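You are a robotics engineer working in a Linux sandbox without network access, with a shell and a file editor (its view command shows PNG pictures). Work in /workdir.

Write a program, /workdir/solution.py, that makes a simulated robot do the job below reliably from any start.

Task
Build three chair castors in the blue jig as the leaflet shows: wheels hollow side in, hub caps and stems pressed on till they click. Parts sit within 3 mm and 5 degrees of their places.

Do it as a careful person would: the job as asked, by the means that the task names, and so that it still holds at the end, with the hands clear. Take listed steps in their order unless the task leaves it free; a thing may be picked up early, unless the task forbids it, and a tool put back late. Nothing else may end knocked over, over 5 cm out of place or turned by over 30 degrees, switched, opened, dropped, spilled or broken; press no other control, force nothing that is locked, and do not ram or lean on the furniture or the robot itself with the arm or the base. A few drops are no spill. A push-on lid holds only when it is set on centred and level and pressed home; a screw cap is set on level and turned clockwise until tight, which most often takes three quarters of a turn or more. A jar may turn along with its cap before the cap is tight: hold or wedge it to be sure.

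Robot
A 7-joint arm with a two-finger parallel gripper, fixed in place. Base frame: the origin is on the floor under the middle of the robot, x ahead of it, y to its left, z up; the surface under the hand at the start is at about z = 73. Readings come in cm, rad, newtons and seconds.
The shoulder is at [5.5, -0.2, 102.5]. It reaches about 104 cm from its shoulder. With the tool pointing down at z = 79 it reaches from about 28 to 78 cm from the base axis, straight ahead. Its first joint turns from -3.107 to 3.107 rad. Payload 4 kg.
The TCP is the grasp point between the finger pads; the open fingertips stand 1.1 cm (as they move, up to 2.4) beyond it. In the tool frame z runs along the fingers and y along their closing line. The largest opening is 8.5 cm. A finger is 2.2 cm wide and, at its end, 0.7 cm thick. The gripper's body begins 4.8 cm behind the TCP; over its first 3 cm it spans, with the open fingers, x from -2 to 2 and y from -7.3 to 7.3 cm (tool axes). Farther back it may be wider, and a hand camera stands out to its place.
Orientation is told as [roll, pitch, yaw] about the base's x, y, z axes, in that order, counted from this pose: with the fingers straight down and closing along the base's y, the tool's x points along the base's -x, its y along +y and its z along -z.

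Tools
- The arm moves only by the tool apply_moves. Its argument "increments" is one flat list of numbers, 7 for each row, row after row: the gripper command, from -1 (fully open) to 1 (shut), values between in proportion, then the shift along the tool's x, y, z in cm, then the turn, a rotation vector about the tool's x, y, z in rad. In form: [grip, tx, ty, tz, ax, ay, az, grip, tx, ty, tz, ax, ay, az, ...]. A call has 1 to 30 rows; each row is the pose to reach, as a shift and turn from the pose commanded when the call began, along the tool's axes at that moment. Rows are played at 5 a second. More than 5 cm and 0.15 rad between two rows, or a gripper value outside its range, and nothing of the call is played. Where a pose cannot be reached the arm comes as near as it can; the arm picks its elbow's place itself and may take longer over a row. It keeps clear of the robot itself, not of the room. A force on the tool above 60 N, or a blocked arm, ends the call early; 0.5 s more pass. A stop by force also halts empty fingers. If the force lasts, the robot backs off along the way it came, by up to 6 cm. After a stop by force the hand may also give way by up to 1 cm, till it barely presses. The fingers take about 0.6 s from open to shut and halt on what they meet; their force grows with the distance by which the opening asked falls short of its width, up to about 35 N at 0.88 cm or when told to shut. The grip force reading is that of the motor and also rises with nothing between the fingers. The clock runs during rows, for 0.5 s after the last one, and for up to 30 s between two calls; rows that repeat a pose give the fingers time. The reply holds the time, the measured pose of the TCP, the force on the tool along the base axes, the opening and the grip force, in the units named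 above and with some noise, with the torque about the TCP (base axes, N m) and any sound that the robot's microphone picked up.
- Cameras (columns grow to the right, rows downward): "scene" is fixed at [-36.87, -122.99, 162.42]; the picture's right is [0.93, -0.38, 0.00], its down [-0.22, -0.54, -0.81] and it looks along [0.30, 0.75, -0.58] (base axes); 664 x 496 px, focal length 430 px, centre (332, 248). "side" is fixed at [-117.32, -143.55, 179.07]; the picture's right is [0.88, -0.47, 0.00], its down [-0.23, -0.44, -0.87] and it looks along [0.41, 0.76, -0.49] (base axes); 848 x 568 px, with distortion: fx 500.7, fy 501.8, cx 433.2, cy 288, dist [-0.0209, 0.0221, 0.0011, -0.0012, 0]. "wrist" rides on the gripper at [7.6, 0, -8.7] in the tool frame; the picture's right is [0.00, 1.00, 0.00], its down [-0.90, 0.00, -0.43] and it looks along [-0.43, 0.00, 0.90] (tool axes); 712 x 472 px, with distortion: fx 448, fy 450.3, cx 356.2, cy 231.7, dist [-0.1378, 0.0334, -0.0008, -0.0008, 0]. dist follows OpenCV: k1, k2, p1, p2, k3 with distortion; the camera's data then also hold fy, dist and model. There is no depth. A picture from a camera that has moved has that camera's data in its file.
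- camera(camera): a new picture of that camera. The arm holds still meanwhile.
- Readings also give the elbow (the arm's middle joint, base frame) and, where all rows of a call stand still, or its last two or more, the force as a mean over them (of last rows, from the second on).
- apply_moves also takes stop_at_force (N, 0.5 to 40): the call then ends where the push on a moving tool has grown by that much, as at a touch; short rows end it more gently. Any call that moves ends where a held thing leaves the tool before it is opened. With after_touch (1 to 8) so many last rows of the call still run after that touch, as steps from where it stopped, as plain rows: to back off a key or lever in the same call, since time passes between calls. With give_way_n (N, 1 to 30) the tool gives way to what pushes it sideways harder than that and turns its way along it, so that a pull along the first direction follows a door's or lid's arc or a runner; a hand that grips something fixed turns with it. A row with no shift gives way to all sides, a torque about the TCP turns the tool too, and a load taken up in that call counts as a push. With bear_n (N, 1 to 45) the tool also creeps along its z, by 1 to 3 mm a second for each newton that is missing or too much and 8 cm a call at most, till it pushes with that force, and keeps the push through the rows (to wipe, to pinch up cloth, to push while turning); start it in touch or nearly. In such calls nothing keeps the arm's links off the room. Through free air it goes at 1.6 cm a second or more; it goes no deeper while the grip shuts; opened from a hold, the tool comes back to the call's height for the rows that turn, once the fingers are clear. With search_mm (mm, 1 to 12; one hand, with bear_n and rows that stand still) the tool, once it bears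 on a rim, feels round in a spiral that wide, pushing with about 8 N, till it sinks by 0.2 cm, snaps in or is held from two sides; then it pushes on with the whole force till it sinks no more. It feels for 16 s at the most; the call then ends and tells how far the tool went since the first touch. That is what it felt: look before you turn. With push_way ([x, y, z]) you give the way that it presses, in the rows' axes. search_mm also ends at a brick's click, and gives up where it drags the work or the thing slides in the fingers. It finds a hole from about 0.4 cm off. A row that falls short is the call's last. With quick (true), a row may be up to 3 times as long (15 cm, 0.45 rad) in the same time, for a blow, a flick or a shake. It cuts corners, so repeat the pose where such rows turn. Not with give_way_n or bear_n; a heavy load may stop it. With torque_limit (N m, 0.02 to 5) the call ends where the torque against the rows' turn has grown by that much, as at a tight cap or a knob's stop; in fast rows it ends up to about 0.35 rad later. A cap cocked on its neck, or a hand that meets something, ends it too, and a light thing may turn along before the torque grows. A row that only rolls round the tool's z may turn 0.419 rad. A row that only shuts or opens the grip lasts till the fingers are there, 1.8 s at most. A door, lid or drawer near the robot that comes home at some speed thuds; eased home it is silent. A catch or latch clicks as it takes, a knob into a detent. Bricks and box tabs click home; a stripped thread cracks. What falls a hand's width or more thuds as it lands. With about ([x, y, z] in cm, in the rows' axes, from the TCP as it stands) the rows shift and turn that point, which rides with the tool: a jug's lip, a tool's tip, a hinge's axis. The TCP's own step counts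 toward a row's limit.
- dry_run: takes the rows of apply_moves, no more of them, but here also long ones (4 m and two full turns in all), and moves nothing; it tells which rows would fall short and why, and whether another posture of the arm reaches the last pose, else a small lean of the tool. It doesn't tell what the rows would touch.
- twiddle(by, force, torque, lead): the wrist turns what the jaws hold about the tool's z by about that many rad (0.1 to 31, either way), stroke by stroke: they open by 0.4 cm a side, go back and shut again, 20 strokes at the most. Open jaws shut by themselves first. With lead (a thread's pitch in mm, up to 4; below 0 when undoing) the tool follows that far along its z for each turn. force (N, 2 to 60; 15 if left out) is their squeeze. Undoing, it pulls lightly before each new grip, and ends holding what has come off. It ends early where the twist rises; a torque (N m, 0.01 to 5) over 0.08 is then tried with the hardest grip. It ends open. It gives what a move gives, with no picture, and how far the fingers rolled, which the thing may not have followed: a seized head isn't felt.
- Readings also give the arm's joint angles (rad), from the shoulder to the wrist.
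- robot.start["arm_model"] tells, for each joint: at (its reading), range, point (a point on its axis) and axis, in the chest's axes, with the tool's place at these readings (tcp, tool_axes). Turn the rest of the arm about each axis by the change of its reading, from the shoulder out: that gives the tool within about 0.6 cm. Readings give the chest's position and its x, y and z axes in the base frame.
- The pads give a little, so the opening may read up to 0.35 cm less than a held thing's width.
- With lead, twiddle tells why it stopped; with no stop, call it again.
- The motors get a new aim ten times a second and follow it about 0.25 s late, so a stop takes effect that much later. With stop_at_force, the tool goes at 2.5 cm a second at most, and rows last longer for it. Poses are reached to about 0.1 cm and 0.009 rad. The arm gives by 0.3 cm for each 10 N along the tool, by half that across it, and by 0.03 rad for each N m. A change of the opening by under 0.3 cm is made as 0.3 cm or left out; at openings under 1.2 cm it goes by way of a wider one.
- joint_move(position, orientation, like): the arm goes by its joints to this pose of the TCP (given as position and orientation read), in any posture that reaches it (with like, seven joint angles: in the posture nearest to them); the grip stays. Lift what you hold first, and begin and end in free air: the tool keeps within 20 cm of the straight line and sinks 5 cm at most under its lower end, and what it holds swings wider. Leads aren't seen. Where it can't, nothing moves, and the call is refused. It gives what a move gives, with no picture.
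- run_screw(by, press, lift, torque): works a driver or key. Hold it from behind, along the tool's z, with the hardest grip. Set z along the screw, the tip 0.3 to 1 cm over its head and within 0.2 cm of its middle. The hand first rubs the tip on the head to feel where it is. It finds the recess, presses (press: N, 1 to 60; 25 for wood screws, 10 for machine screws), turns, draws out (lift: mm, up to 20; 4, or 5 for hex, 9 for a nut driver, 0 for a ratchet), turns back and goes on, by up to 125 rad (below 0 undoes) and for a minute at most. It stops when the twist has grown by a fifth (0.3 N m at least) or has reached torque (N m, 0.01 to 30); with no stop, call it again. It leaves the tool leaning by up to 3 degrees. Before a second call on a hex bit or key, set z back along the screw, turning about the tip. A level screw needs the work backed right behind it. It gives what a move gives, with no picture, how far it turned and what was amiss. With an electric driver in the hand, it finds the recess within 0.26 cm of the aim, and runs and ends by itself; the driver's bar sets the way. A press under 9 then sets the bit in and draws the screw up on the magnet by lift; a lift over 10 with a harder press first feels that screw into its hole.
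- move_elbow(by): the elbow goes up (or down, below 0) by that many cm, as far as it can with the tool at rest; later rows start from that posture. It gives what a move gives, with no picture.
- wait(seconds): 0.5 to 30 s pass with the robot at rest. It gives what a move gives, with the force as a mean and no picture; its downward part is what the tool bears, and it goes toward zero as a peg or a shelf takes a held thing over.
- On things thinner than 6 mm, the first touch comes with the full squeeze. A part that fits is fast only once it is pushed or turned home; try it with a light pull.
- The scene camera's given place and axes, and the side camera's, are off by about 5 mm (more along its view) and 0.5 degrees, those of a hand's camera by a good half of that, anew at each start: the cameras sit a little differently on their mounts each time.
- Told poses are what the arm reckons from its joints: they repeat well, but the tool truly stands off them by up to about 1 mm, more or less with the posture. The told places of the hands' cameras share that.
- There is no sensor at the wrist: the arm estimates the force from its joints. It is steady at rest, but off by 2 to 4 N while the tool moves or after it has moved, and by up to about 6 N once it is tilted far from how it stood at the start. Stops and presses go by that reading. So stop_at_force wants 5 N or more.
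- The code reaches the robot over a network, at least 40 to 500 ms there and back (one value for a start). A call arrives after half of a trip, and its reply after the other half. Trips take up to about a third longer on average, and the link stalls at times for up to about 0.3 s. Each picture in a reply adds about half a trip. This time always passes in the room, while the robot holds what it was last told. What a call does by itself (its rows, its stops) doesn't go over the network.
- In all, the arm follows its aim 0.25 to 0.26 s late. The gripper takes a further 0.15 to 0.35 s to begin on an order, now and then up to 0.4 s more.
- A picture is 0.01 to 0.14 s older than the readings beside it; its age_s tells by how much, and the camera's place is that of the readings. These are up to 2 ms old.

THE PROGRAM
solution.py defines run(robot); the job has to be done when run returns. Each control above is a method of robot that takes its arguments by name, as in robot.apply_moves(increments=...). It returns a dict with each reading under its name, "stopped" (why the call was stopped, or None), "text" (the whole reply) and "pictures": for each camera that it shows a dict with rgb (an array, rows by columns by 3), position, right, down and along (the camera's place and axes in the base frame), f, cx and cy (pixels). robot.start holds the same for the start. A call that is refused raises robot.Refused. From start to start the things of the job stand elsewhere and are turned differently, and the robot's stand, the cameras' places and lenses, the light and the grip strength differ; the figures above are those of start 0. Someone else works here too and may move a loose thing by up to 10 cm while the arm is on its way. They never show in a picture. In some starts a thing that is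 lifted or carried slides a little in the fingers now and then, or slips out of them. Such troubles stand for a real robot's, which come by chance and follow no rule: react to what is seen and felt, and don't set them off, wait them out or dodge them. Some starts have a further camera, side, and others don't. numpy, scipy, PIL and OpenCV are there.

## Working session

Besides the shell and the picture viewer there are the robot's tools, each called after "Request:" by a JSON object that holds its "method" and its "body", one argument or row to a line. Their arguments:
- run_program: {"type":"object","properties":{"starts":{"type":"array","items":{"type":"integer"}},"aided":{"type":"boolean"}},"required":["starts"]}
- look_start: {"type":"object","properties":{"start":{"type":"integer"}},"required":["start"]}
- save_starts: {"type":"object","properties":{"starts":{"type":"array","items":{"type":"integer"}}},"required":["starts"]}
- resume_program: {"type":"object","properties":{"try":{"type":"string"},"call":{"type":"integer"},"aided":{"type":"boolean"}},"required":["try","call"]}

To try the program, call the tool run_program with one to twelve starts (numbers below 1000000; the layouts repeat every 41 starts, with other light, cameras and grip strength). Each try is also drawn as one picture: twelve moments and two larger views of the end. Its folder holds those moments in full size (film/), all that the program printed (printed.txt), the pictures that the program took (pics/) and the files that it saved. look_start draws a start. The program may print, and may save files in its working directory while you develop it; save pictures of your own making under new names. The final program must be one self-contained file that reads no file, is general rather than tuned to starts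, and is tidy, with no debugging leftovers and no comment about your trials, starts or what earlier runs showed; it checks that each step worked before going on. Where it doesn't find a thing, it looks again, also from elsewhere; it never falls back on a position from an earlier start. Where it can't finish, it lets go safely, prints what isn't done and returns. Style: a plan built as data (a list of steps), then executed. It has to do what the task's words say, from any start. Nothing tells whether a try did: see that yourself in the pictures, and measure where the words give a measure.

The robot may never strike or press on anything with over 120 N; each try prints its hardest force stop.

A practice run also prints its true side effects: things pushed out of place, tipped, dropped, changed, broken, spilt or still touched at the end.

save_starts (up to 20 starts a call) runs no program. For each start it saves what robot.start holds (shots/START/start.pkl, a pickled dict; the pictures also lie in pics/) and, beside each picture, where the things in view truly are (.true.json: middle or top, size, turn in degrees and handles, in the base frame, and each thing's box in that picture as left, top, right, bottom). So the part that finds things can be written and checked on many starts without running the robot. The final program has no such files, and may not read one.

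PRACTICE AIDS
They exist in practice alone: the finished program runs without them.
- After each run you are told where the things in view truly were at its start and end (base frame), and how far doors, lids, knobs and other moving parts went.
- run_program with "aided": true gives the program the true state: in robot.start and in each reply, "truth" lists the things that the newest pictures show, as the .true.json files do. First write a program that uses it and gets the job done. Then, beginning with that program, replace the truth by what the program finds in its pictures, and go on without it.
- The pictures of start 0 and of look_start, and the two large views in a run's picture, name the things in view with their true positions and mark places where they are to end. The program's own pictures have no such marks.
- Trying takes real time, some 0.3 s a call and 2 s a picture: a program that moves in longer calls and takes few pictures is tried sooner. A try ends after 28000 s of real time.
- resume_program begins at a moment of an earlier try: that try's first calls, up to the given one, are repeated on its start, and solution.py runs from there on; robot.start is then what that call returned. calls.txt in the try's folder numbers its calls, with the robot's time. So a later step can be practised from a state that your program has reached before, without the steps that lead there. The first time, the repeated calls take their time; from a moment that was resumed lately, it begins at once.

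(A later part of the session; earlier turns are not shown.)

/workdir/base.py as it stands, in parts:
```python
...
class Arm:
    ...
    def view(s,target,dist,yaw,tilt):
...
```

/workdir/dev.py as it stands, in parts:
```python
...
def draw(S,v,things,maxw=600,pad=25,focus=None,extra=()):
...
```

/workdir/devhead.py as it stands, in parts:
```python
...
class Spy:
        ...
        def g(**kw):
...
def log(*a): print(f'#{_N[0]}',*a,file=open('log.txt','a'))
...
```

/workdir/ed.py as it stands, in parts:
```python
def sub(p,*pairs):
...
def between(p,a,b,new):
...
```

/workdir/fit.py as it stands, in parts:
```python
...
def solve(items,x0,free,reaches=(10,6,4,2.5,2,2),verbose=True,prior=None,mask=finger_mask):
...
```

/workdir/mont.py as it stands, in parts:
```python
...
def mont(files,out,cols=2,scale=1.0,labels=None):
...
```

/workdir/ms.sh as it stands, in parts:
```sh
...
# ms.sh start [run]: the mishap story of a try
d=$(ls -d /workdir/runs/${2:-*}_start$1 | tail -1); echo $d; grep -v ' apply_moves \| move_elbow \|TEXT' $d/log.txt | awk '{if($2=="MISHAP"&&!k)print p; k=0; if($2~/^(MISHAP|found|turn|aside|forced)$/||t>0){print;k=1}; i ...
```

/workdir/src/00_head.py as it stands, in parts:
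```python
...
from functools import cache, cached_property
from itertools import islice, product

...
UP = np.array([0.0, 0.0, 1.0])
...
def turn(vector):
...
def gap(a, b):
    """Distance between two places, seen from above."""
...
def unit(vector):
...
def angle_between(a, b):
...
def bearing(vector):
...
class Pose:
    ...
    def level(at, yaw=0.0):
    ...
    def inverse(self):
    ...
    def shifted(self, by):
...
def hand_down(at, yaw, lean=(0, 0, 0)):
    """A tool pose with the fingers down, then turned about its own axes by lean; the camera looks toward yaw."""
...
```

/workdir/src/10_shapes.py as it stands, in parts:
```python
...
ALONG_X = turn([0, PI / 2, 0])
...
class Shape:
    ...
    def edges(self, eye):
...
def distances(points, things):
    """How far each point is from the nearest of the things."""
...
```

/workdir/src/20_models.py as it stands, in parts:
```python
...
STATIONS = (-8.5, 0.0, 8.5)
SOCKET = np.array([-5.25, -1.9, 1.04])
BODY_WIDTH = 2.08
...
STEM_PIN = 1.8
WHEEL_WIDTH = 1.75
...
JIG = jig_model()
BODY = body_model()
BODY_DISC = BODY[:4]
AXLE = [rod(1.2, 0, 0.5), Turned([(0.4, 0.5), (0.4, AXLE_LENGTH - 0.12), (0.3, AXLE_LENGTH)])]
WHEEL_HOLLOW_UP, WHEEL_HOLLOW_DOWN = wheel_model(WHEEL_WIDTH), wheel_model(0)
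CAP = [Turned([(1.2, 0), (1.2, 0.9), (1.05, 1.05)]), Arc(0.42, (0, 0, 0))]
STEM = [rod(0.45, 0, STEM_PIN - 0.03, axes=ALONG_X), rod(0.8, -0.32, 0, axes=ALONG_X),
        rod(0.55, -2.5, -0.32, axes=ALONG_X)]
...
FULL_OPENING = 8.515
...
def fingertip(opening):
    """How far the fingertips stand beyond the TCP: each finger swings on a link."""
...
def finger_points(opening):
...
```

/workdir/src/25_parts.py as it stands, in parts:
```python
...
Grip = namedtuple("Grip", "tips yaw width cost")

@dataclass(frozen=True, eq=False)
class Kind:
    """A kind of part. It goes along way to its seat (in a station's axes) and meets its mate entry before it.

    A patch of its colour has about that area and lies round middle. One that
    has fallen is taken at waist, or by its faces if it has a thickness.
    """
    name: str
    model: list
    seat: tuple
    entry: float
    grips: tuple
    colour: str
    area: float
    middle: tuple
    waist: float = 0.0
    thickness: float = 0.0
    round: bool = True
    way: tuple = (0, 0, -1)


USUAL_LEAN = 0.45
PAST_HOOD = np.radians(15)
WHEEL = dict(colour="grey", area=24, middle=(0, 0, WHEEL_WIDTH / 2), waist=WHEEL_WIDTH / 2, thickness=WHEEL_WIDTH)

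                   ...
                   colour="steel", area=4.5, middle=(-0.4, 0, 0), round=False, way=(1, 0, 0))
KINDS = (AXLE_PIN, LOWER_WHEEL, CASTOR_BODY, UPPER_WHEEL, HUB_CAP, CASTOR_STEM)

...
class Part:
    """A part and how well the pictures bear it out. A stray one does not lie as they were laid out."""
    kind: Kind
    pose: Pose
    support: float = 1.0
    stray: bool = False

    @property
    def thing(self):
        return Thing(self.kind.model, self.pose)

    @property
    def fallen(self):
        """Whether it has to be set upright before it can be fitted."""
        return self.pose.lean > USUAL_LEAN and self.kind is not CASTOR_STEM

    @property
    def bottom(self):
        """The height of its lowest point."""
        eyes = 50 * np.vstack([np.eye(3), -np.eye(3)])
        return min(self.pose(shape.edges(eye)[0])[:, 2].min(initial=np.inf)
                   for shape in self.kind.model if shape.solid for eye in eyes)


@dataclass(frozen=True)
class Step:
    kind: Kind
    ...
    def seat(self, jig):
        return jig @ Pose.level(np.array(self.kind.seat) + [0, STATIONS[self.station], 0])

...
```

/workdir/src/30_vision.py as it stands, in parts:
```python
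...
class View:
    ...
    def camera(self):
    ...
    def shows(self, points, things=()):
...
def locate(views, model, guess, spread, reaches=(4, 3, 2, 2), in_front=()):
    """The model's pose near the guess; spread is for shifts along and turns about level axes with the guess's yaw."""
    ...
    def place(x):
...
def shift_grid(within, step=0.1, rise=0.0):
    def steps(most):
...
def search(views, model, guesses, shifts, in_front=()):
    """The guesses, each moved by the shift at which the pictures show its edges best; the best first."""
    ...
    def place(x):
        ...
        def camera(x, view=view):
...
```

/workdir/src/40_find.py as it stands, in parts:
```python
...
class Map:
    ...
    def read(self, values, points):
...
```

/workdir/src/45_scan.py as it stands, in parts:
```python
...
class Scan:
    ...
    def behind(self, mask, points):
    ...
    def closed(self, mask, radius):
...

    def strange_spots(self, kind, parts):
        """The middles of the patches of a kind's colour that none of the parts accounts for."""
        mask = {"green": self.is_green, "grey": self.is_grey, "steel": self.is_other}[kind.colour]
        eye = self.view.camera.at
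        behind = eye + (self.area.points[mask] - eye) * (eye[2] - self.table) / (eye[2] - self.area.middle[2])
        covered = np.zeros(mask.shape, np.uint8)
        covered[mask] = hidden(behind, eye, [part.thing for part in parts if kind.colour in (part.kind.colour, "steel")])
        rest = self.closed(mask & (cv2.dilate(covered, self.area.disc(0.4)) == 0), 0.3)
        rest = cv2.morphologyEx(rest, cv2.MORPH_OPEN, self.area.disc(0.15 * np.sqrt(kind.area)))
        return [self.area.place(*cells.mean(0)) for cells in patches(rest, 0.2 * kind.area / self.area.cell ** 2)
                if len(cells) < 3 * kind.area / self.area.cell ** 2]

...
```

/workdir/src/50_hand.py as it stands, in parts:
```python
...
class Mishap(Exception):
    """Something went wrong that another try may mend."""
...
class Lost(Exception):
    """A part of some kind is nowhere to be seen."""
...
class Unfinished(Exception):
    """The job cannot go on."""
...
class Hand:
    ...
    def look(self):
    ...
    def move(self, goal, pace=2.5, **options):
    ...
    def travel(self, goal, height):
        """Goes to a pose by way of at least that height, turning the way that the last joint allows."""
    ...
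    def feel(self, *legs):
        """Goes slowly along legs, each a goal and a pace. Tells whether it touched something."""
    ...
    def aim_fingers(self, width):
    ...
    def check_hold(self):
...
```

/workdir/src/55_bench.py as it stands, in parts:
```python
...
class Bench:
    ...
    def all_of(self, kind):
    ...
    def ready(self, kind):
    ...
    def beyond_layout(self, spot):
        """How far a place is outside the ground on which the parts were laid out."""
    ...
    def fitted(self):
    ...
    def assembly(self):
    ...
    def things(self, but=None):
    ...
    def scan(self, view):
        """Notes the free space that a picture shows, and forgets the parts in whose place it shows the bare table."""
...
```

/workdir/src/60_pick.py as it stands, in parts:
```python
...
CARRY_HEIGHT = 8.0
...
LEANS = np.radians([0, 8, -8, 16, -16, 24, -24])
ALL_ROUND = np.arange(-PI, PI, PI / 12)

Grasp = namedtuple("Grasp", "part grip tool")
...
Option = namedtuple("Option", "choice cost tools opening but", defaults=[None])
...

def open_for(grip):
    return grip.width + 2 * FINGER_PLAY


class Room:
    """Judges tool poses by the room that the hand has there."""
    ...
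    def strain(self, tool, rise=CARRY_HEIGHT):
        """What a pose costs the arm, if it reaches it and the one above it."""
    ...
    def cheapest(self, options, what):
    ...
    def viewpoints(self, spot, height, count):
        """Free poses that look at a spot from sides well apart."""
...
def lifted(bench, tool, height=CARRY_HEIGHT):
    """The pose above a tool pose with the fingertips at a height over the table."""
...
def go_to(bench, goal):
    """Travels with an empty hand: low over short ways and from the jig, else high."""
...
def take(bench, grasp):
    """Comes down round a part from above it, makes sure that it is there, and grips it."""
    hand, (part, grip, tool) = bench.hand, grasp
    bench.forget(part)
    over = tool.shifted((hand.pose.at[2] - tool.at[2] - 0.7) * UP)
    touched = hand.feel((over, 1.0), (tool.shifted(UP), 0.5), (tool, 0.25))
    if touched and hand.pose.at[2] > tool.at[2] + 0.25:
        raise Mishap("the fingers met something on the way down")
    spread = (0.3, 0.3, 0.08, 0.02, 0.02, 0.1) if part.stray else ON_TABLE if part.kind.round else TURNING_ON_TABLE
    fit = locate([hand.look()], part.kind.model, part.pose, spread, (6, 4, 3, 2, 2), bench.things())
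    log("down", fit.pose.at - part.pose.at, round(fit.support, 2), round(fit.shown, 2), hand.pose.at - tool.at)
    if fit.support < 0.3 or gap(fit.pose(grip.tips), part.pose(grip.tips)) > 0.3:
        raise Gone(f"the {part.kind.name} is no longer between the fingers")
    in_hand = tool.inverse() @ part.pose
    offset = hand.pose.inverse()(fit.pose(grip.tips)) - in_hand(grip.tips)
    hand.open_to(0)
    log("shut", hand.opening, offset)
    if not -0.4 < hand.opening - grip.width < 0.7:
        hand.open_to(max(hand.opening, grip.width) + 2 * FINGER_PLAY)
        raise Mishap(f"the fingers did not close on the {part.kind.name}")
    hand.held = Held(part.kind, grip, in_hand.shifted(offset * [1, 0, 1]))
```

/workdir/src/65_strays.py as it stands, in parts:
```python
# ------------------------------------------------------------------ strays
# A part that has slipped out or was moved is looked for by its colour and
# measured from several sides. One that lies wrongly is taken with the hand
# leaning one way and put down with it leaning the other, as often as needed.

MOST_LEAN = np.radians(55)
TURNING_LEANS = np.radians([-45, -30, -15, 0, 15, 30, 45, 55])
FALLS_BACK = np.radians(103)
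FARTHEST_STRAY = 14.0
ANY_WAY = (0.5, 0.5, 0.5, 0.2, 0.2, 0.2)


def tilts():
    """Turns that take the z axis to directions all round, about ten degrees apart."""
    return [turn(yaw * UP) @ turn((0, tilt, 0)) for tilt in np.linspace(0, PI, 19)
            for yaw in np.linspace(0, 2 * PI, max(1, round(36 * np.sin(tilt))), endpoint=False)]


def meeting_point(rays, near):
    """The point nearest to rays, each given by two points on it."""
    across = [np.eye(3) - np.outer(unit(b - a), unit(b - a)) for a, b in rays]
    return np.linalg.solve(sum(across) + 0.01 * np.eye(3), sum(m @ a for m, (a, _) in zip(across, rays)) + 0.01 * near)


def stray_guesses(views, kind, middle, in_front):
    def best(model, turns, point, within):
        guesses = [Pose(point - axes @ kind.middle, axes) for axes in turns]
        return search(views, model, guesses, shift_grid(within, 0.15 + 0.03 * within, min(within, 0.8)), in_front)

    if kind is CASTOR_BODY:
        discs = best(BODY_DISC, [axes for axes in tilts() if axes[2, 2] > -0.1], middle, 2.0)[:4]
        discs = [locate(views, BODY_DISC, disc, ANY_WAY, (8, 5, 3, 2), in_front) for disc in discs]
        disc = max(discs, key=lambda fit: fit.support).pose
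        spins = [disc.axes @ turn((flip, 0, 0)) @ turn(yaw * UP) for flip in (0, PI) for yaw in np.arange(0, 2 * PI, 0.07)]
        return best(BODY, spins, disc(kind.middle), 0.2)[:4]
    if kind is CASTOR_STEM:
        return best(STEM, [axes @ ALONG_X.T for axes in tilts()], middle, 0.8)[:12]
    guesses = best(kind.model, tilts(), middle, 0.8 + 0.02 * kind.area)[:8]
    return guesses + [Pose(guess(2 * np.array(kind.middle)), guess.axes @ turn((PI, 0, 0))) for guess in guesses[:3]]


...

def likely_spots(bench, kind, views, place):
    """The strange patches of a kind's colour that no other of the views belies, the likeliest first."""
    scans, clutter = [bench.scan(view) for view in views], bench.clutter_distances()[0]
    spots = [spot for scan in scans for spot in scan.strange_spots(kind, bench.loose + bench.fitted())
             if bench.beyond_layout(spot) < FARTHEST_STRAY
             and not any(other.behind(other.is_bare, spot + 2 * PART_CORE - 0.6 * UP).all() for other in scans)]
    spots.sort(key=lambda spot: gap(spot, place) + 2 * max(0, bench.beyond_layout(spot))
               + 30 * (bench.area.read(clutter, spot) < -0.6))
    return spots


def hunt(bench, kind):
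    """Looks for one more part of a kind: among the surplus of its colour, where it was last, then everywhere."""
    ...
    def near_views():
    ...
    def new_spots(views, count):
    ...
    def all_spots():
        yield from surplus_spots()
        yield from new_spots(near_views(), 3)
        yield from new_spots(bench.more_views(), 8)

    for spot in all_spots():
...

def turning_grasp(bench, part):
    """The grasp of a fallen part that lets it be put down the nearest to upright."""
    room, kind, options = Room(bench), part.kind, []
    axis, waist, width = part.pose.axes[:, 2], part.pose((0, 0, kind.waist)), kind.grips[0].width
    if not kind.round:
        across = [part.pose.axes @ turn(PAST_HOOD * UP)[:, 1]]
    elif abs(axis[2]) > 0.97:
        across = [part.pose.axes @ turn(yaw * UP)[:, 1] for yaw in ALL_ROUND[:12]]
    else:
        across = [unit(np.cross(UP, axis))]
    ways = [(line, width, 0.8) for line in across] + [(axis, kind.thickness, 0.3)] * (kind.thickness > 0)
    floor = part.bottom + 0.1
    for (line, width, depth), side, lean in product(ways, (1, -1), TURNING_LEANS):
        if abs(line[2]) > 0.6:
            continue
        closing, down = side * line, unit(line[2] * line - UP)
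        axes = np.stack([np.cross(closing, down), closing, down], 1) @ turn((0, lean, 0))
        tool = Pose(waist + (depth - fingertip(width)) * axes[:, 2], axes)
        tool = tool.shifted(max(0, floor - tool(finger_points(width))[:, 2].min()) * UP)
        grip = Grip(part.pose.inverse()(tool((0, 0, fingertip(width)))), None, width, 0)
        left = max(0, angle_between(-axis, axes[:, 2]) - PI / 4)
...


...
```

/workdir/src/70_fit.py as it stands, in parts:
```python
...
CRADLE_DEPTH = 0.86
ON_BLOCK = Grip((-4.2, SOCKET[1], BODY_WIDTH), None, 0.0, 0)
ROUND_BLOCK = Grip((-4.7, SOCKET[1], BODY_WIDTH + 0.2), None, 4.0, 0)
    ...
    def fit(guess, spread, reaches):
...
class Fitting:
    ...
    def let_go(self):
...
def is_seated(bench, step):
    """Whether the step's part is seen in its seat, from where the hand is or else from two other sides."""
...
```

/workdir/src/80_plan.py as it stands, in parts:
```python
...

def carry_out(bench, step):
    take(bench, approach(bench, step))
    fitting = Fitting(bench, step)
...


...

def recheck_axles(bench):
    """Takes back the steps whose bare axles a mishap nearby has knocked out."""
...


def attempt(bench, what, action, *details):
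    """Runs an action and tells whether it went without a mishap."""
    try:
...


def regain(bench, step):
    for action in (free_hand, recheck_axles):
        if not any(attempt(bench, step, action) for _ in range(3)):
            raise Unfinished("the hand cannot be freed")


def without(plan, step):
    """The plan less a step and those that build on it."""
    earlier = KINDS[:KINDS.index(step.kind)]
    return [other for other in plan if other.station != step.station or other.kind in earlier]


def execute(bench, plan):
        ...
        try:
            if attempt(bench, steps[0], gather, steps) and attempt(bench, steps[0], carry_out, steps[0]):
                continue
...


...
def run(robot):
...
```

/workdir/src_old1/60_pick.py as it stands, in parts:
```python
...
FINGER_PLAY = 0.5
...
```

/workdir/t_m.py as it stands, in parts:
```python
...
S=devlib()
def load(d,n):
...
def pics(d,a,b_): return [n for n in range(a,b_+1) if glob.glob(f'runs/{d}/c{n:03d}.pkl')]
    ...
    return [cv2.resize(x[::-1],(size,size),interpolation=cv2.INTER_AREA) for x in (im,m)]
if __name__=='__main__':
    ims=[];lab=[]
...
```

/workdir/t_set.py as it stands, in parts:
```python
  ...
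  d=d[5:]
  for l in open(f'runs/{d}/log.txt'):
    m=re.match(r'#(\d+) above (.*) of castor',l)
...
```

```bash
cd /workdir && cp -r src src_old2 && python - <<'E'
from ed import *
p='src/25_parts.py'
between(p,'@dataclass(frozen=True, eq=False)','KINDS = (','''# A way to take a stray part at all: a point between the pads, the closing line, and the width there.
Pinch = namedtuple("Pinch", "point line width")
ALL_ROUND = np.arange(-PI, PI, PI / 12)


def across(point, width, axes=np.eye(3)):
    """The pinches across a round section."""
    return [Pinch(point, axes @ turn(yaw * UP)[:, 0], width) for yaw in ALL_ROUND[:12]]


def by_faces(radius, z, width, yaws=ALL_ROUND[::3]):
    return [Pinch(turn(yaw * UP) @ (radius, 0, z), UP, width) for yaw in yaws]


@dataclass(frozen=True, eq=False)
class Kind:
    """A kind of part. It goes along way to its seat (in a station's axes) and meets its mate entry before it.

    A patch of its colour has about that area and lies round middle. Restings
    are the tilts at which it may be let go, each with a cost for what is then left to do.
    """
    name: str
    model: list
    seat: tuple
    entry: float
    grips: tuple
    pinches: list
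    restings: tuple
    colour: str
    area: float
    middle: tuple
    round: bool = True
    way: tuple = (0, 0, -1)


USUAL_LEAN = 0.45
PAST_HOOD = np.radians(15)
BLOCK = (-4.2, SOCKET[1], BODY_WIDTH / 2)
DISC_RESTINGS = ((0, 0), (0.25, 0.4), (0.5, 0.8), (0.7, 1.2), (0.9, 1.8), (1.35, 4.5), (PI / 2, 4), (1.75, 5), (PI, 7))
WHEEL = dict(pinches=across((0, 0, WHEEL_WIDTH / 2), 5.5) + by_faces(2.0, WHEEL_WIDTH / 2, WHEEL_WIDTH),
             restings=DISC_RESTINGS, colour="grey", area=24, middle=(0, 0, WHEEL_WIDTH / 2))

AXLE_PIN = Kind("axle", AXLE, (0, 0, -0.5), 0.5, (Grip((0, 0, 3.4), None, 0.8, 0),),
                pinches=across((0, 0, 3.6), 0.8) + across((0, 0, 2.4), 0.8) + across((0, 0, 5.0), 0.8),
                restings=((0, 0), (0.15, 0.5), (1.7, 4), (PI, 9)), colour="green", area=3, middle=(0, 0, 0.25))
LOWER_WHEEL = Kind("lower wheel", WHEEL_HOLLOW_UP, (0, 0, 0), 5.5, (Grip((0, 0, 0.3), None, 5.5, 0),), **WHEEL)
CASTOR_BODY = Kind("body", BODY, (0, 0, 1.3), 4.2,
                   (Grip((0, 0, 0.68), PAST_HOOD, 4.8, 0), Grip((0, 0, 0.68), PAST_HOOD + PI, 4.8, 0.4),
                    Grip((0, 0, 1.68), None, 1.8, 2.0)),
                   pinches=[Pinch((0, 0, BODY_WIDTH / 2), turn(PAST_HOOD * UP)[:, 1], 4.8),
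                            Pinch(BLOCK, np.array([0, 1, 0]), BODY_WIDTH), Pinch(BLOCK, UP, BODY_WIDTH),
                            *by_faces(0, BODY_WIDTH / 2, BODY_WIDTH, [0])],
                   restings=DISC_RESTINGS, colour="grey", area=28, middle=(0, 0, BODY_WIDTH / 2), round=False)
UPPER_WHEEL = Kind("upper wheel", WHEEL_HOLLOW_DOWN, (0, 0, 2.92), 2.08, (Grip((0, 0, 0.45), None, 5.5, 0),), **WHEEL)
HUB_CAP = Kind("hub cap", CAP, (0, 0, 4.8), 0.7, (Grip((0, 0, 0.2), None, 2.4, 0),),
               pinches=across((0, 0, 0.5), 2.4) + by_faces(0, 0.5, 1.05, [0]),
               restings=DISC_RESTINGS, colour="green", area=4.5, middle=(0, 0, 0.5))
CASTOR_STEM = Kind("stem", STEM, tuple(SOCKET + [0, 0, 1.3]), STEM_PIN,
                   tuple(Grip((-1.47, 0, -0.2), yaw, 1.1, 0) for yaw in (0, PI)),
                   pinches=across((-1.6, 0, 0), 1.1, ALONG_X) + across((1.3, 0, 0), 0.9, ALONG_X),
                   restings=((0, 0), (0.5, 1), (1.0, 2)), colour="steel", area=4.5, middle=(-0.4, 0, 0),
                   round=False, way=(1, 0, 0))
''')
between(p,'    @property\n    def bottom','@dataclass(frozen=True)\nclass Step','''    @property
    def outline(self):
        """Points on the edges of its solids."""
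        eyes = 50 * np.vstack([np.eye(3), -np.eye(3)])
        return self.pose(np.vstack([shape.edges(eye)[0] for shape in self.kind.model if shape.solid for eye in eyes]))


''')
sub(p,("""    round: bool = True
    way: tuple = (0, 0, -1)

""","""    round: bool = True
    way: tuple = (0, 0, -1)

    def seat_in(self, jig, station):
        return jig @ Pose.level(np.array(self.seat) + [0, STATIONS[station], 0])

"""),("return jig @ Pose.level(np.array(self.kind.seat) + [0, STATIONS[self.station], 0])","return self.kind.seat_in(jig, self.station)"))
sub('src/45_scan.py',("""    def strange_spots(self, kind, parts):""","""    def coloured_like(self, kind):
        return {"green": self.is_green, "grey": self.is_grey, "steel": self.is_other}[kind.colour]

    def strange_spots(self, kind, parts):"""),
("""        mask = {"green": self.is_green, "grey": self.is_grey, "steel": self.is_other}[kind.colour]
        eye = self.view.camera.at
""","""        mask, eye = self.coloured_like(kind), self.view.camera.at
"""))
sub('src/60_pick.py',("ALL_ROUND = np.arange(-PI, PI, PI / 12)\n","RUN_IN = 2.2\n"),
("""def open_for(grip):""",'''def downward(closing):
    """The way down between pads with that closing line."""
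    return unit(closing[2] * closing - UP)


def open_for(grip):'''),
("""    over = tool.shifted((hand.pose.at[2] - tool.at[2] - 0.7) * UP)
    touched = hand.feel((over, 1.0), (tool.shifted(UP), 0.5), (tool, 0.25))
""","""    down = downward(tool.axes[:, 1])
    near = tool.shifted(-RUN_IN * down)
    over = near.shifted(max(0, hand.pose.at[2] - near.at[2] - 0.7) * UP)
    touched = hand.feel((over, 1.0), (near, 0.5), (tool.shifted(-down), 0.5), (tool, 0.25))
"""))
open('src/65_strays.py','w').write('''# ------------------------------------------------------------------ strays
# A part that has slipped out or was moved is looked for by its colour and
# measured from several sides.

FARTHEST_STRAY = 14.0
ANY_WAY = (0.5, 0.5, 0.5, 0.2, 0.2, 0.2)


def tilts():
    """Turns that take the z axis to directions all round, about ten degrees apart."""
    return [turn(yaw * UP) @ turn((0, tilt, 0)) for tilt in np.linspace(0, PI, 19)
            for yaw in np.linspace(0, 2 * PI, max(1, round(36 * np.sin(tilt))), endpoint=False)]


def meeting_point(rays, near):
    """The point nearest to rays, each given by two points on it."""
    normal = [np.eye(3) - np.outer(unit(b - a), unit(b - a)) for a, b in rays]
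    return np.linalg.solve(sum(normal) + 0.01 * np.eye(3), sum(m @ a for m, (a, _) in zip(normal, rays)) + 0.01 * near)


class Inspection:
    """Pictures of one place from several sides, searched for a part that may lie any way."""

    def __init__(self, bench, kind, scans, spot):
        self.bench, self.kind, self.scans, self.spot = bench, kind, scans, spot
        self.views = [scan.view for scan in scans]
        self.near = [thing for thing in bench.things() if gap(thing.pose.at, spot) < (22 if thing.model is JIG else 12)]

    def parts(self, guesses):
        fits = [locate(self.views, self.kind.model, guess, ANY_WAY, (10, 7, 5, 3, 2, 2), self.near) for guess in guesses]
        return [Part(self.kind, fit.pose, fit.support, stray=True) for fit in fits if fit.shown > 0.4]

    def guesses(self, middles):
        """Poses that fit the pictures' edges, with the part's middle at one of some points close together."""
        kind, centre = self.kind, middles.mean(0)

        def best(model, turns, point=centre, shifts=middles - centre):
            return search(self.views, model, [Pose(point - axes @ kind.middle, axes) for axes in turns], shifts, self.near)

        if kind is CASTOR_BODY:
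            discs = best(BODY_DISC, [axes for axes in tilts() if axes[2, 2] > -0.1])[:4]
            discs = [locate(self.views, BODY_DISC, disc, ANY_WAY, (8, 5, 3, 2), self.near) for disc in discs]
            disc = max(discs, key=lambda fit: fit.support).pose
            spins = [disc.axes @ turn((flip, 0, 0)) @ turn(yaw * UP)
                     for flip in (0, PI) for yaw in np.arange(0, 2 * PI, 0.07)]
            return best(BODY, spins, disc(kind.middle), shift_grid(0.15, 0.15, 0.15))[:4]
        if kind is CASTOR_STEM:
            return best(STEM, [axes @ ALONG_X.T for axes in tilts()])[:12]
        poses = best(kind.model, tilts())[:8]
        return poses + [Pose(pose(2 * np.array(kind.middle)), pose.axes @ turn((PI, 0, 0))) for pose in poses[:3]]

    def is_possible(self, part):
        """Whether a part lies neither in the table nor in a known thing."""
        outline = part.outline
        return (outline[:, 2].min() > self.bench.table - 0.25 and np.mean(distances(outline, self.near) < -0.25) < 0.08
                and distances(part.pose([part.kind.middle]), self.near)[0] > 0)

    def lying_at(self, middles):
        return list(filter(self.is_possible, self.parts(self.guesses(middles))))

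    def on_mates(self):
        """Fits of a part that has gone some of the way to a free seat."""
        kind, jig = self.kind, self.bench.jig
        way, taken = jig.axes @ kind.way, [step.station for step in self.bench.built if step.kind is kind]
        seats = [kind.seat_in(jig, station) for station in range(len(STATIONS)) if station not in taken]
        yaws = np.arange(0, 2 * PI, 0.07) if kind is CASTOR_BODY else [0.0]
        poses = [seat.shifted(-back * way) @ Pose.level((0, 0, 0), yaw) for seat in seats if gap(seat.at, self.spot) < 6
                 for back in np.arange(0.25, kind.entry + 0.25, 1.0) for yaw in yaws]
        return self.parts(search(self.views, kind.model, poses, np.outer(np.arange(-0.5, 0.6, 0.1), way), self.near)[:3])

    def coloured_blocks(self):
        """Yields, block by block, the free points round the spot at which the pictures show the kind's colour."""
        points = self.spot + shift_grid(5.0, 0.2, 4.0)
        points = points[points[:, 2] > self.bench.table + 0.2]
        seen = np.array([scan.behind(scan.closed(scan.coloured_like(self.kind), 0.6), points) for scan in self.scans]) > 0
        points, seen = points[seen.sum(0) > 1], seen[:, seen.sum(0) > 1]
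        shown = np.array([view.shows(points, self.near) for view in self.views])
        points = points[(seen | ~shown).all(0) & (distances(points, self.near) > 0.4)]
        while len(points) > 20:
            near = np.linalg.norm(points - self.spot, axis=1)
            block = np.abs(points - points[near <= near.min() + 1.5].mean(0)).max(1) < 1.6
            block[near.argmin()] = True
            yield points[block]
            points = points[~block]

    def best_part(self):
        within = {"grey": 2.0 if self.kind is CASTOR_BODY else 1.3}.get(self.kind.colour, 0.9)
        found = self.on_mates()
        for middles in chain([self.spot + shift_grid(within, 0.15 + 0.03 * within, 0.8)], islice(self.coloured_blocks(), 8)):
            found += self.lying_at(middles)
            if any(part.support > 0.7 for part in found):
                break
        return max(found, key=lambda part: part.support, default=None)


def settled(part, table):
    """A stray with one of its cross axes level; one that stands on the table as laid out is a stray no more."""
    axes = part.pose.axes
    if part.pose.lean < 0.06 and part.pose.at[2] < table + 0.2 and part.kind is not CASTOR_STEM:
        return Part(part.kind, Pose.level((*part.pose.at[:2], table), part.pose.yaw), part.support)
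    if part.kind is CASTOR_STEM:
        axes = turn(bearing(axes[:, 0]) * UP) @ turn((0, angle_between(axes[:, 0], UP) - PI / 2, 0))
    elif part.kind.round:
        axes = turn(bearing(axes[:, 2]) * UP) @ turn((0, part.pose.lean, 0))
    return Part(part.kind, Pose(part.pose.at, axes), part.support, stray=True)


def examine(bench, kind, spot):
    """Looks at a place from three sides for a part of the kind. Tells the part, or None."""
    hand, scans, rays = bench.hand, [], []
    masked = distances(spot[None], bench.assembly())[0] < 2
    hand.aim_fingers(FULL_OPENING)
    for pose in Room(bench).viewpoints(spot, 19, 3):
        go_to(bench, pose)
        scans.append(bench.scan(hand.look()))
        spots = sorted(scans[-1].strange_spots(kind, bench.loose + bench.fitted()), key=lambda other: gap(other, spot))
        rays += [(scans[-1].view.camera.at, other) for other in spots[:1] if gap(other, spot) < 4]
        if len(scans) > 1 and not (rays or masked):
            log("examine", kind.name, bench.jig.inverse()(spot), len(rays))
            return None
    log("examine", kind.name, bench.jig.inverse()(spot), len(rays))
    part = Inspection(bench, kind, scans, meeting_point(rays, spot)).best_part()
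    log("found", kind.name, part and (bench.jig.inverse()(part.pose(kind.middle)), round(np.degrees(part.pose.lean)), round(part.outline[:, 2].min() - bench.table, 2), round(part.support, 2)))
    return settled(part, bench.table) if part and part.support > (0.55 if len(rays) > 1 else 0.68) else None


''')
s=open('src_old2/65_strays.py').read()
open('src/65_strays.py','a').write(s[s.index('def likely_spots'):s.index('def turning_grasp')].rstrip()+'\n')
sub('src/65_strays.py',("""        yield from new_spots(near_views(), 3)
""","""        yield from new_spots(near_views(), 3)
        yield np.array([*place[:2], bench.table + 3])
"""))
open('src/67_turn.py','w').write('''# ----------------------------------------------------------------- righting
# A part that lies wrongly is taken with the hand leaning one way and put down
# in a free place with it leaning the other, as often as needed.

MOST_LEAN = np.radians(55)
TURNING_LEANS = np.radians([-45, -30, -15, 0, 15, 30, 45, 55])
PINCH_DEPTHS = ((1.5, 0.0), (0.6, 0.5), (0.35, 1.2))


def pinch_poses(part, pinch, table):
    """Yields the tool poses for a pinch, leaning more or less and reaching more or less deep, each with a cost."""
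    point, line = part.pose(pinch.point), part.pose.axes @ pinch.line
    down, fingers = downward(line), finger_points(pinch.width + 2 * FINGER_PLAY)
    for closing, lean in product((line, -line), TURNING_LEANS) if abs(line[2]) < 0.6 else ():
        axes = np.stack([np.cross(closing, down), closing, down], 1) @ turn((0, lean, 0))
        tool = Pose(point + (0.8 - fingertip(pinch.width)) * axes[:, 2], axes)
        deepest = ((tool(fingers) - point) @ down).max()
        room = deepest - max(0, table + 0.1 - tool(fingers)[:, 2].min()) / -down[2]
        for depth, cost in PINCH_DEPTHS:
            if room > 0.3 and (depth < room or cost == 0):
                yield tool.shifted((min(depth, room) - deepest) * down), cost


def turning_grasp(bench, part):
    """The grasp of a stray that has room and lets it be put down the nearest to upright."""
    room, kind, options = Room(bench), part.kind, []
    for pinch in kind.pinches:
        fingers = finger_points(pinch.width + 2 * FINGER_PLAY)
        for tool, cost in pinch_poses(part, pinch, bench.table):
            tools = [tool, tool.shifted(-RUN_IN * downward(tool.axes[:, 1]))]
            angle = angle_between(-part.pose.axes[:, 2], tool.axes[:, 2])
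            cost += min((left + 0.5 * abs(angle - tilt) for tilt, left in kind.restings if abs(angle - tilt) < 0.8), default=9)
            cost += room.strain(tool) + 2 * abs(tool.axes[2, 1])
            if cost < np.inf:
                cost += 30 * max(0, 0.1 - distances(np.vstack([pose(fingers) for pose in tools]), [part.thing]).min())
                grip = Grip(part.pose.inverse()(tool((0, 0, fingertip(pinch.width)))), None, pinch.width, 0)
                options.append(Option(Grasp(part, grip, tool), cost, tools, open_for(grip), part))
    return room.cheapest(options, f"the fallen {kind.name}")


def settings(held):
    """Yields the tool poses that set a held part down at the origin, each with a cost for what is then left to do."""
    down = -held.pose.axes[:, 2]
    angle, about = angle_between(down, UP), unit(np.cross(down, UP))
    for tilt, left in held.kind.restings:
        if abs(angle - tilt) <= MOST_LEAN:
            tool = hand_down((0, 0, 0), 0, (angle - tilt) * about)
            part = Part(held.kind, tool @ held.pose)
            lowest = min(part.outline[:, 2].min() - 0.03, tool(finger_points(open_for(held.grip)))[:, 2].min() - 0.05)
            yield tool.shifted(-np.array([*part.pose(held.kind.middle)[:2], lowest])), left


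def free_places(room):
    """Yields places among those where the parts were laid out, the freest first, each with the room round it."""
    bench = room.bench
    spots = np.array([spot for spot in bench.area.points[::2, ::2].reshape(-1, 3) if bench.beyond_layout(spot) < -0.5])
    free = np.minimum(distances(spots + 0.5 * UP, bench.things()), bench.area.read(room.clutter[0], spots))
    free = np.minimum(free, [4 - bench.beyond_layout(spot) for spot in spots])
    while len(spots):
        yield spots[free.argmax()], free.max()
        apart = np.linalg.norm(spots - spots[free.argmax()], axis=1) > 4
        spots, free = spots[apart], free[apart]


def put_aside(bench):
    """Sets the held part down in a free place, as upright as the hand can."""
    hand, held, room, options = bench.hand, bench.hand.held, Room(bench), []
    hand.move(lifted(bench, hand.pose, CARRY_HEIGHT + 3), pace=1.5)
    hand.check_hold()
    for (setting, left), (spot, free), yaw in product(settings(held), islice(free_places(room), 14), ALL_ROUND[::2]):
        tools = [Pose.level(spot, yaw) @ setting]
        cost = left + room.strain(tools[0]) + 0.3 * max(0, 7 - free) ** 2 + 0.02 * gap(spot, hand.pose.at)
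        axis = (tools[0] @ held.pose).axes[:, 2]
        if axis[2] < 0.5:
            tools.append(hand_down(spot + 2.5 * UP, bearing(axis), (0, MOST_LEAN, 0)))
            cost += min(room.strain(tools[1]) - 1.5, 3)
        options.append(Option(tools[0], cost, tools, open_for(held.grip)))
    tool = room.cheapest(options, "a free place")
    log("aside", bench.jig.inverse()(tool.at), round(np.degrees(PI - tool.lean)), round(np.degrees((tool @ held.pose).lean)))
    hand.travel(tool.shifted(CARRY_HEIGHT * UP), tool.at[2] + CARRY_HEIGHT + 2)
    hand.feel((tool.shifted(UP), 0.8), (tool, 0.2))
    bench.last_place = tool.at
    hand.let_go()
    hand.move(hand.pose.shifted(-4 * hand.pose.axes[:, 2]), pace=0.8)
    hand.move(lifted(bench, hand.pose, CARRY_HEIGHT + 1))


def turn_over(bench, part):
    grasp = turning_grasp(bench, part)
    log("turn", grasp.grip.width, round(np.degrees(PI - grasp.tool.lean)), round(grasp.tool.axes[2, 1], 2))
    bench.hand.aim_fingers(open_for(grasp.grip))
    go_to(bench, lifted(bench, grasp.tool, CARRY_HEIGHT + 2))
    take(bench, grasp)
    put_aside(bench)
''')
p='src/80_plan.py'
sub(p,('''def carry_out(bench, step):''','''def recheck_axles(bench, place):
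    """Takes back the steps whose bare axles something near a place has knocked out."""
    last_place = bench.last_place
    for step in list(bench.built):
        bare = all(other is step or other.station != step.station for other in bench.built)
        if bare and gap(place, step.seat(bench.jig).at) < 15 and not is_seated(bench, step):
            bench.built.remove(step)
    bench.last_place = last_place


def gather(bench, plan):
    """Sees to it that the parts still wanted are known, that the next one stands ready, and that none lies at the jig."""
    for _ in range(14):
        wanted = [step.kind for step in plan if step not in bench.built]
        short = [kind for kind in KINDS if len(bench.all_of(kind)) < wanted.count(kind)]
        awkward = [part for part in bench.loose if part.stray and (
            part.kind is wanted[0] and not bench.ready(part.kind) or distances(part.outline, bench.assembly()).min() < 1)]
        if short:
            if not hunt(bench, short[0]):
                raise Lost(short[0])
        elif awkward:
            turn_over(bench, awkward[0])
            recheck_axles(bench, awkward[0].pose.at)
        else:
            return
    raise Mishap("a fallen part does not stay upright")


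def carry_out(bench, step):'''))
between(p,'def recheck_axles(bench):','def attempt(','')
between(p,'def regain(','def without(','''def regain(bench, step):
    if not (any(attempt(bench, step, free_hand) for _ in range(3))
            and any(attempt(bench, step, recheck_axles, bench.last_place) for _ in range(3))):
        raise Unfinished("the hand cannot be freed")


def advance(bench, plan):
    gather(bench, plan)
    carry_out(bench, next(step for step in plan if step not in bench.built))


''')
sub(p,("if attempt(bench, steps[0], gather, steps) and attempt(bench, steps[0], carry_out, steps[0]):","if attempt(bench, steps[0], advance, plan):"))
sub('src/00_head.py',("import islice, product","import chain, islice, product"))
sub('src/70_fit.py',("ON_BLOCK = Grip((-4.2, SOCKET[1], BODY_WIDTH)","ON_BLOCK = Grip((*BLOCK[:2], BODY_WIDTH)"))
E
cat > t_ex.py <<'E'
# replay the examines of a run offline: t_ex.py run[:call,call] ...
from t_m import *
import time
K={k.name:k for k in S.KINDS}
def replay(d,n,kind,spot):
    ns=pics(d,max(1,n-14),n)[-3:]; b=load(d,ns[0])[0]; views=[load(d,k)[1] for k in ns]
    spot=b.jig(spot); b.loose=[p for p in b.loose if S.gap(p.pose.at,spot)>2.5 or p.kind is not kind]
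    it=iter(views); b.hand.look=lambda:next(it); S.go_to=lambda *a:None; vp=S.Room.viewpoints; S.Room.viewpoints=lambda *a:[0]*3
    out=[]; S.log=lambda *a:out.append(a); p=S.examine(b,kind,spot); S.Room.viewpoints=vp; return b,views,p,out
def examines(a):
    d,*only=a.split(':')
    for l in open(f'runs/{d}/log.txt'):
        m=re.match(r'#(\d+) examine (.*?) \[(.*)\] (\d)',l)
        if m and (m.group(1) in only[0].split(',') if only else m.group(4)!='0'): yield d,int(m.group(1)),K[m.group(2)],np.array(m.group(3).split(),float)
if __name__=='__main__':
  ims=[];lab=[]
  for a in sys.argv[1:]:
    for d,n,kind,spot in examines(a):
        t=time.time(); b,views,p,out=replay(d,n,kind,spot); s=f'{d} {n} {kind.name} {out[0][-1]} -> {out[-1][2:] if len(out)>1 else None} {time.time()-t:.0f}s'
        if p:
            ims.append(draw(S,views[1],[p.thing],maxw=260,pad=25)); lab.append(f'{d[4:]} {n} {p.support:.2f}')
            b.loose.append(p); t=time.time(); out.clear()
            try: g=S.turning_grasp(b,p); s+=f' | w{g.grip.width} lean {np.degrees(S.PI-g.tool.lean):.0f} side {g.tool.axes[2,1]:.2f} cost {out[-1][-1]} {time.time()-t:.0f}s'
            except S.Mishap as e: s+=str(e)
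        print(re.sub(r'\s+',' ',s.replace('array','').replace('np.float64','')),flush=True)
  if ims: mont.mont(ims,'v/a.png',6,1,labels=lab)
E
export OMP_NUM_THREADS=1 OPENBLAS_NUM_THREADS=1; (python t_ex.py 022_start9:76,186 022_start13:51,250,315 022_start15:48,127 > v/o1.txt 2>&1 &); python t_ex.py 022_start10:317,325,385,468 022_start15:207,227,268,295; cat v/o1.txt
```

```text
022_start10 317 body 3 -> ((([ 0.641, -6.218, 3.173]), 47, (1.32), 0.69),) 91s | w2.08 lean 33 side 0.50 cost 18.48 0s
022_start10 325 body 3 -> ((([-7.057, -2.107, 1.186]), 116, (0.01), 0.38),) 70s
022_start10 385 body 3 -> ((([-4.223, -2.913, 3.179]), 140, (-0.13), 0.31),) 90s
022_start10 468 body 2 -> ((([ 0.017, -8.558, 4.463]), 2, (4.39), 0.75),) 23s | w4.8 lean 1 side -0.02 cost 0.2 0s
022_start15 207 body 3 -> ((([ 1.455, -4.778, 1.652]), 30, (1.19), 0.76),) 26s | w2.08 lean 27 side 0.45 cost 11.32 0s
022_start15 227 body 2 -> ((([ 1.408, -4.771, 1.665]), 30, (1.2), 0.78),) 31s | w2.08 lean 30 side 0.45 cost 10.93 0s
022_start15 268 body 2 -> ((([ 1.203, -4.798, 1.684]), 31, (1.18), 0.74),) 29s | w2.08 lean 32 side 0.48 cost 5.15 0s
022_start15 295 body 2 -> ((([ 1.217, -4.804, 1.67 ]), 31, (1.18), 0.78),) 29s | w2.08 lean 32 side 0.48 cost 5.67 0s
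022_start9 76 axle 3 -> ((([-1.272, 2.233, 1.235]), 101, (1.01), 0.79),) 6s | w0.8 lean 15 side 0.25 cost 8.58 4s
022_start9 186 lower wheel 3 -> ((([-3.442, 9.987, 2.125]), 31, (1.2), 0.71),) 8s | w5.5 lean 15 side 0.26 cost 1.52 1s
022_start13 51 axle 3 -> ((([ 4.673, -2.626, 0.439]), 90, (0.44), 0.81),) 7s | w0.8 lean 0 side 0.00 cost 7.88 2s
022_start13 250 lower wheel 3 -> ((([ 2.176, 11.937, 0.918]), 1, (1.22), 0.87),) 7s | w5.5 lean 15 side 0.01 cost 0.73 1s
022_start13 315 body 2 -> (None,) 93s
022_start15 48 axle 3 -> ((([ 0.065, -6.05 , 0.285]), 0, (1.23), 0.84),) 4s | w0.8 lean 0 side -0.00 cost 0.01 1s
022_start15 127 lower wheel 3 -> ((([-3.79 , 4.156, 2.598]), 44, (1.32), 0.84),) 8s | w5.5 lean 0 side -0.00 cost 0.49 0s
```

```bash
cd /workdir; ls; ls src; wc -l src/*; cat build.py; cat devhead.py
```

```text
base.py
build.py
c0.py
cal.pkl
close.pkl
d1.py
dev.py
devhead.py
e1.py
e10.py
e2.py
e3.py
e4.py
e5.py
e6.py
e7.py
e8.py
e9.py
ed.py
fit.py
geo.py
gr.pkl
jig.pkl
lg.sh
m_common.py
m_fing.py
m_jig.py
m_parts.py
m_parts2.py
mont.py
ms.sh
pics
probe.py
runs
samples.pkl
shots
solution.py
src
src_old1
src_old2
start0
t_b.py
t_c.py
t_cal.py
t_cl.py
t_col.py
t_ex.py
t_g.py
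t_geo.py
t_gr.py
t_hand.py
t_jig.py
t_m.py
t_map.py
t_ov.py
t_ring.py
t_ring2.py
t_scan.py
t_set.py
t_sh.py
t_sl.py
t_sv.py
t_sv2.py
t_v.py
t_w.py
t_w2.py
t_w3.py
t_web.py
v
00_head.py
10_shapes.py
20_models.py
25_parts.py
30_vision.py
40_find.py
45_scan.py
50_hand.py
55_bench.py
60_pick.py
65_strays.py
67_turn.py
70_fit.py
80_plan.py
   96 src/00_head.py
  161 src/10_shapes.py
  105 src/20_models.py
  109 src/25_parts.py
  212 src/30_vision.py
   55 src/40_find.py
  132 src/45_scan.py
  187 src/50_hand.py
  146 src/55_bench.py
  163 src/60_pick.py
  171 src/65_strays.py
   94 src/67_turn.py
  194 src/70_fit.py
  125 src/80_plan.py
 1950 total
"""build.py [footer ...]: solution.py = src/*.py + dev footers"""
import sys,glob
src='\n\n'.join(open(f).read().rstrip('\n')+'\n' for f in sorted(glob.glob('src/*.py')))
for f in sys.argv[1:]: src+='\n\n'+open(f).read()
open('solution.py','w').write(src); compile(src,'solution.py','exec'); print(len(src.splitlines()),'lines')
# ---- development hooks
import pickle as _pk, time as _time, sys as _sys, base64 as _b64, zlib as _zl
np.set_printoptions(precision=3,suppress=True,linewidth=170)
_N=[0]
class Spy:
    def __init__(s,r): s.r=r; s.start=r.start; s.Refused=r.Refused
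    def __getattr__(s,k):
        f=getattr(s.r,k)
        def g(**kw):
            out=f(**kw); _N[0]+=1
            if k=='camera': _pk.dump(out['pictures'],open(f'c{_N[0]:03d}.pkl','wb'))
            elif k=='dry_run': pass
            else:
                extra={a:b for a,b in out.items() if a not in ('stopped','text','time','position','orientation','wrist_force','mean force','wrist_torque','gripper_width','grasp_force','joint angles','elbow',"joints allow a turn about the tool's z of",'chest position','chest axes','pictures')}
                open('log.txt','a').write(f"#{_N[0]} {k} t={out['time']} { {a:b for a,b in kw.items() if a!='increments'} } p={out['position']} o={out['orientation']} f={out['wrist_force']} w={out['gripper_width']} g={out['grasp_force']} q={np.round(out['joint angles'],1).tolist()} {(out['stopped'] or '')[:45]} {extra or ''}\n")
                if (out['stopped'] and 'by as much as was asked' not in out['text']) or (extra and extra!={'heard':'snap'}): open('log.txt','a').write('   TEXT '+' | '.join(l for l in out['text'].splitlines() if l.split(':')[0] not in ('time','position','orientation','wrist_force','wrist_torque','gripper_width','grasp_force','joint angles','elbow','chest position','chest axes',"joints allow a turn about the tool's z of"))+'\n')
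            return out
        return g
def log(*a): print(f'#{_N[0]}',*a,file=open('log.txt','a'))
def plain(o):
    if isinstance(o,Pose): return ('Pose',o.at,o.axes)
    if isinstance(o,Part): return ('Part',o.kind.name,plain(o.pose),o.support,o.stray)
    if isinstance(o,Step): return ('Step',o.kind.name,o.station)
    if isinstance(o,Map): return ('Map',o.middle,o.half,o.cell)
    if isinstance(o,list): return [plain(x) for x in o]
    return o
def unplain(o):
    if isinstance(o,tuple) and o and isinstance(o[0],str):
        if o[0]=='Pose': return Pose(o[1],o[2])
        if o[0]=='Part': return Part({k.name:k for k in KINDS}[o[1]],unplain(o[2]),*o[3:])
        if o[0]=='Step': return next(s for s in PLAN if (s.kind.name,s.station)==o[1:])
        if o[0]=='Map': return Map(*o[1:])
    if isinstance(o,list): return [unplain(x) for x in o]
    return o
def save_state(b,name=None):
    d={k:plain(v) for k,v in b.__dict__.items() if k!='hand'}; d['_mount']=plain(b.hand.mount); d['_open']=b.hand.opening_asked; d['_N']=_N[0]
    _pk.dump(d,open(f'state{name or "%03d"%_N[0]}.pkl','wb'))
def load_state(hand,path):
    d=_pk.load(open(path,'rb')); b=Bench.__new__(Bench); b.hand=hand
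    hand.mount=unplain(d.pop('_mount')); hand.opening_asked=d.pop('_open') if '_open' in d else (1-d.pop('_grip'))*FULL_OPENING/2; _N[0]=d.pop('_N')
    b.__dict__.update({k:unplain(v) for k,v in d.items()})
    if 'layout' not in d:
        import glob,os
        l=[unplain(x) for x in _pk.load(open(sorted(glob.glob(os.path.dirname(path)+'/state*.pkl'))[0],'rb'))['loose']]
        b.failed_grasps=[]; b.last_place=b.jig.at; b.layout=np.array([b.jig.at,*(p.pose.at for p in l)],np.float32)[:,:2]
    b.__dict__.setdefault('failed',[]); b.chosen=[]
    b.layout=cv2.convexHull(np.ascontiguousarray(b.layout))
    return b
```

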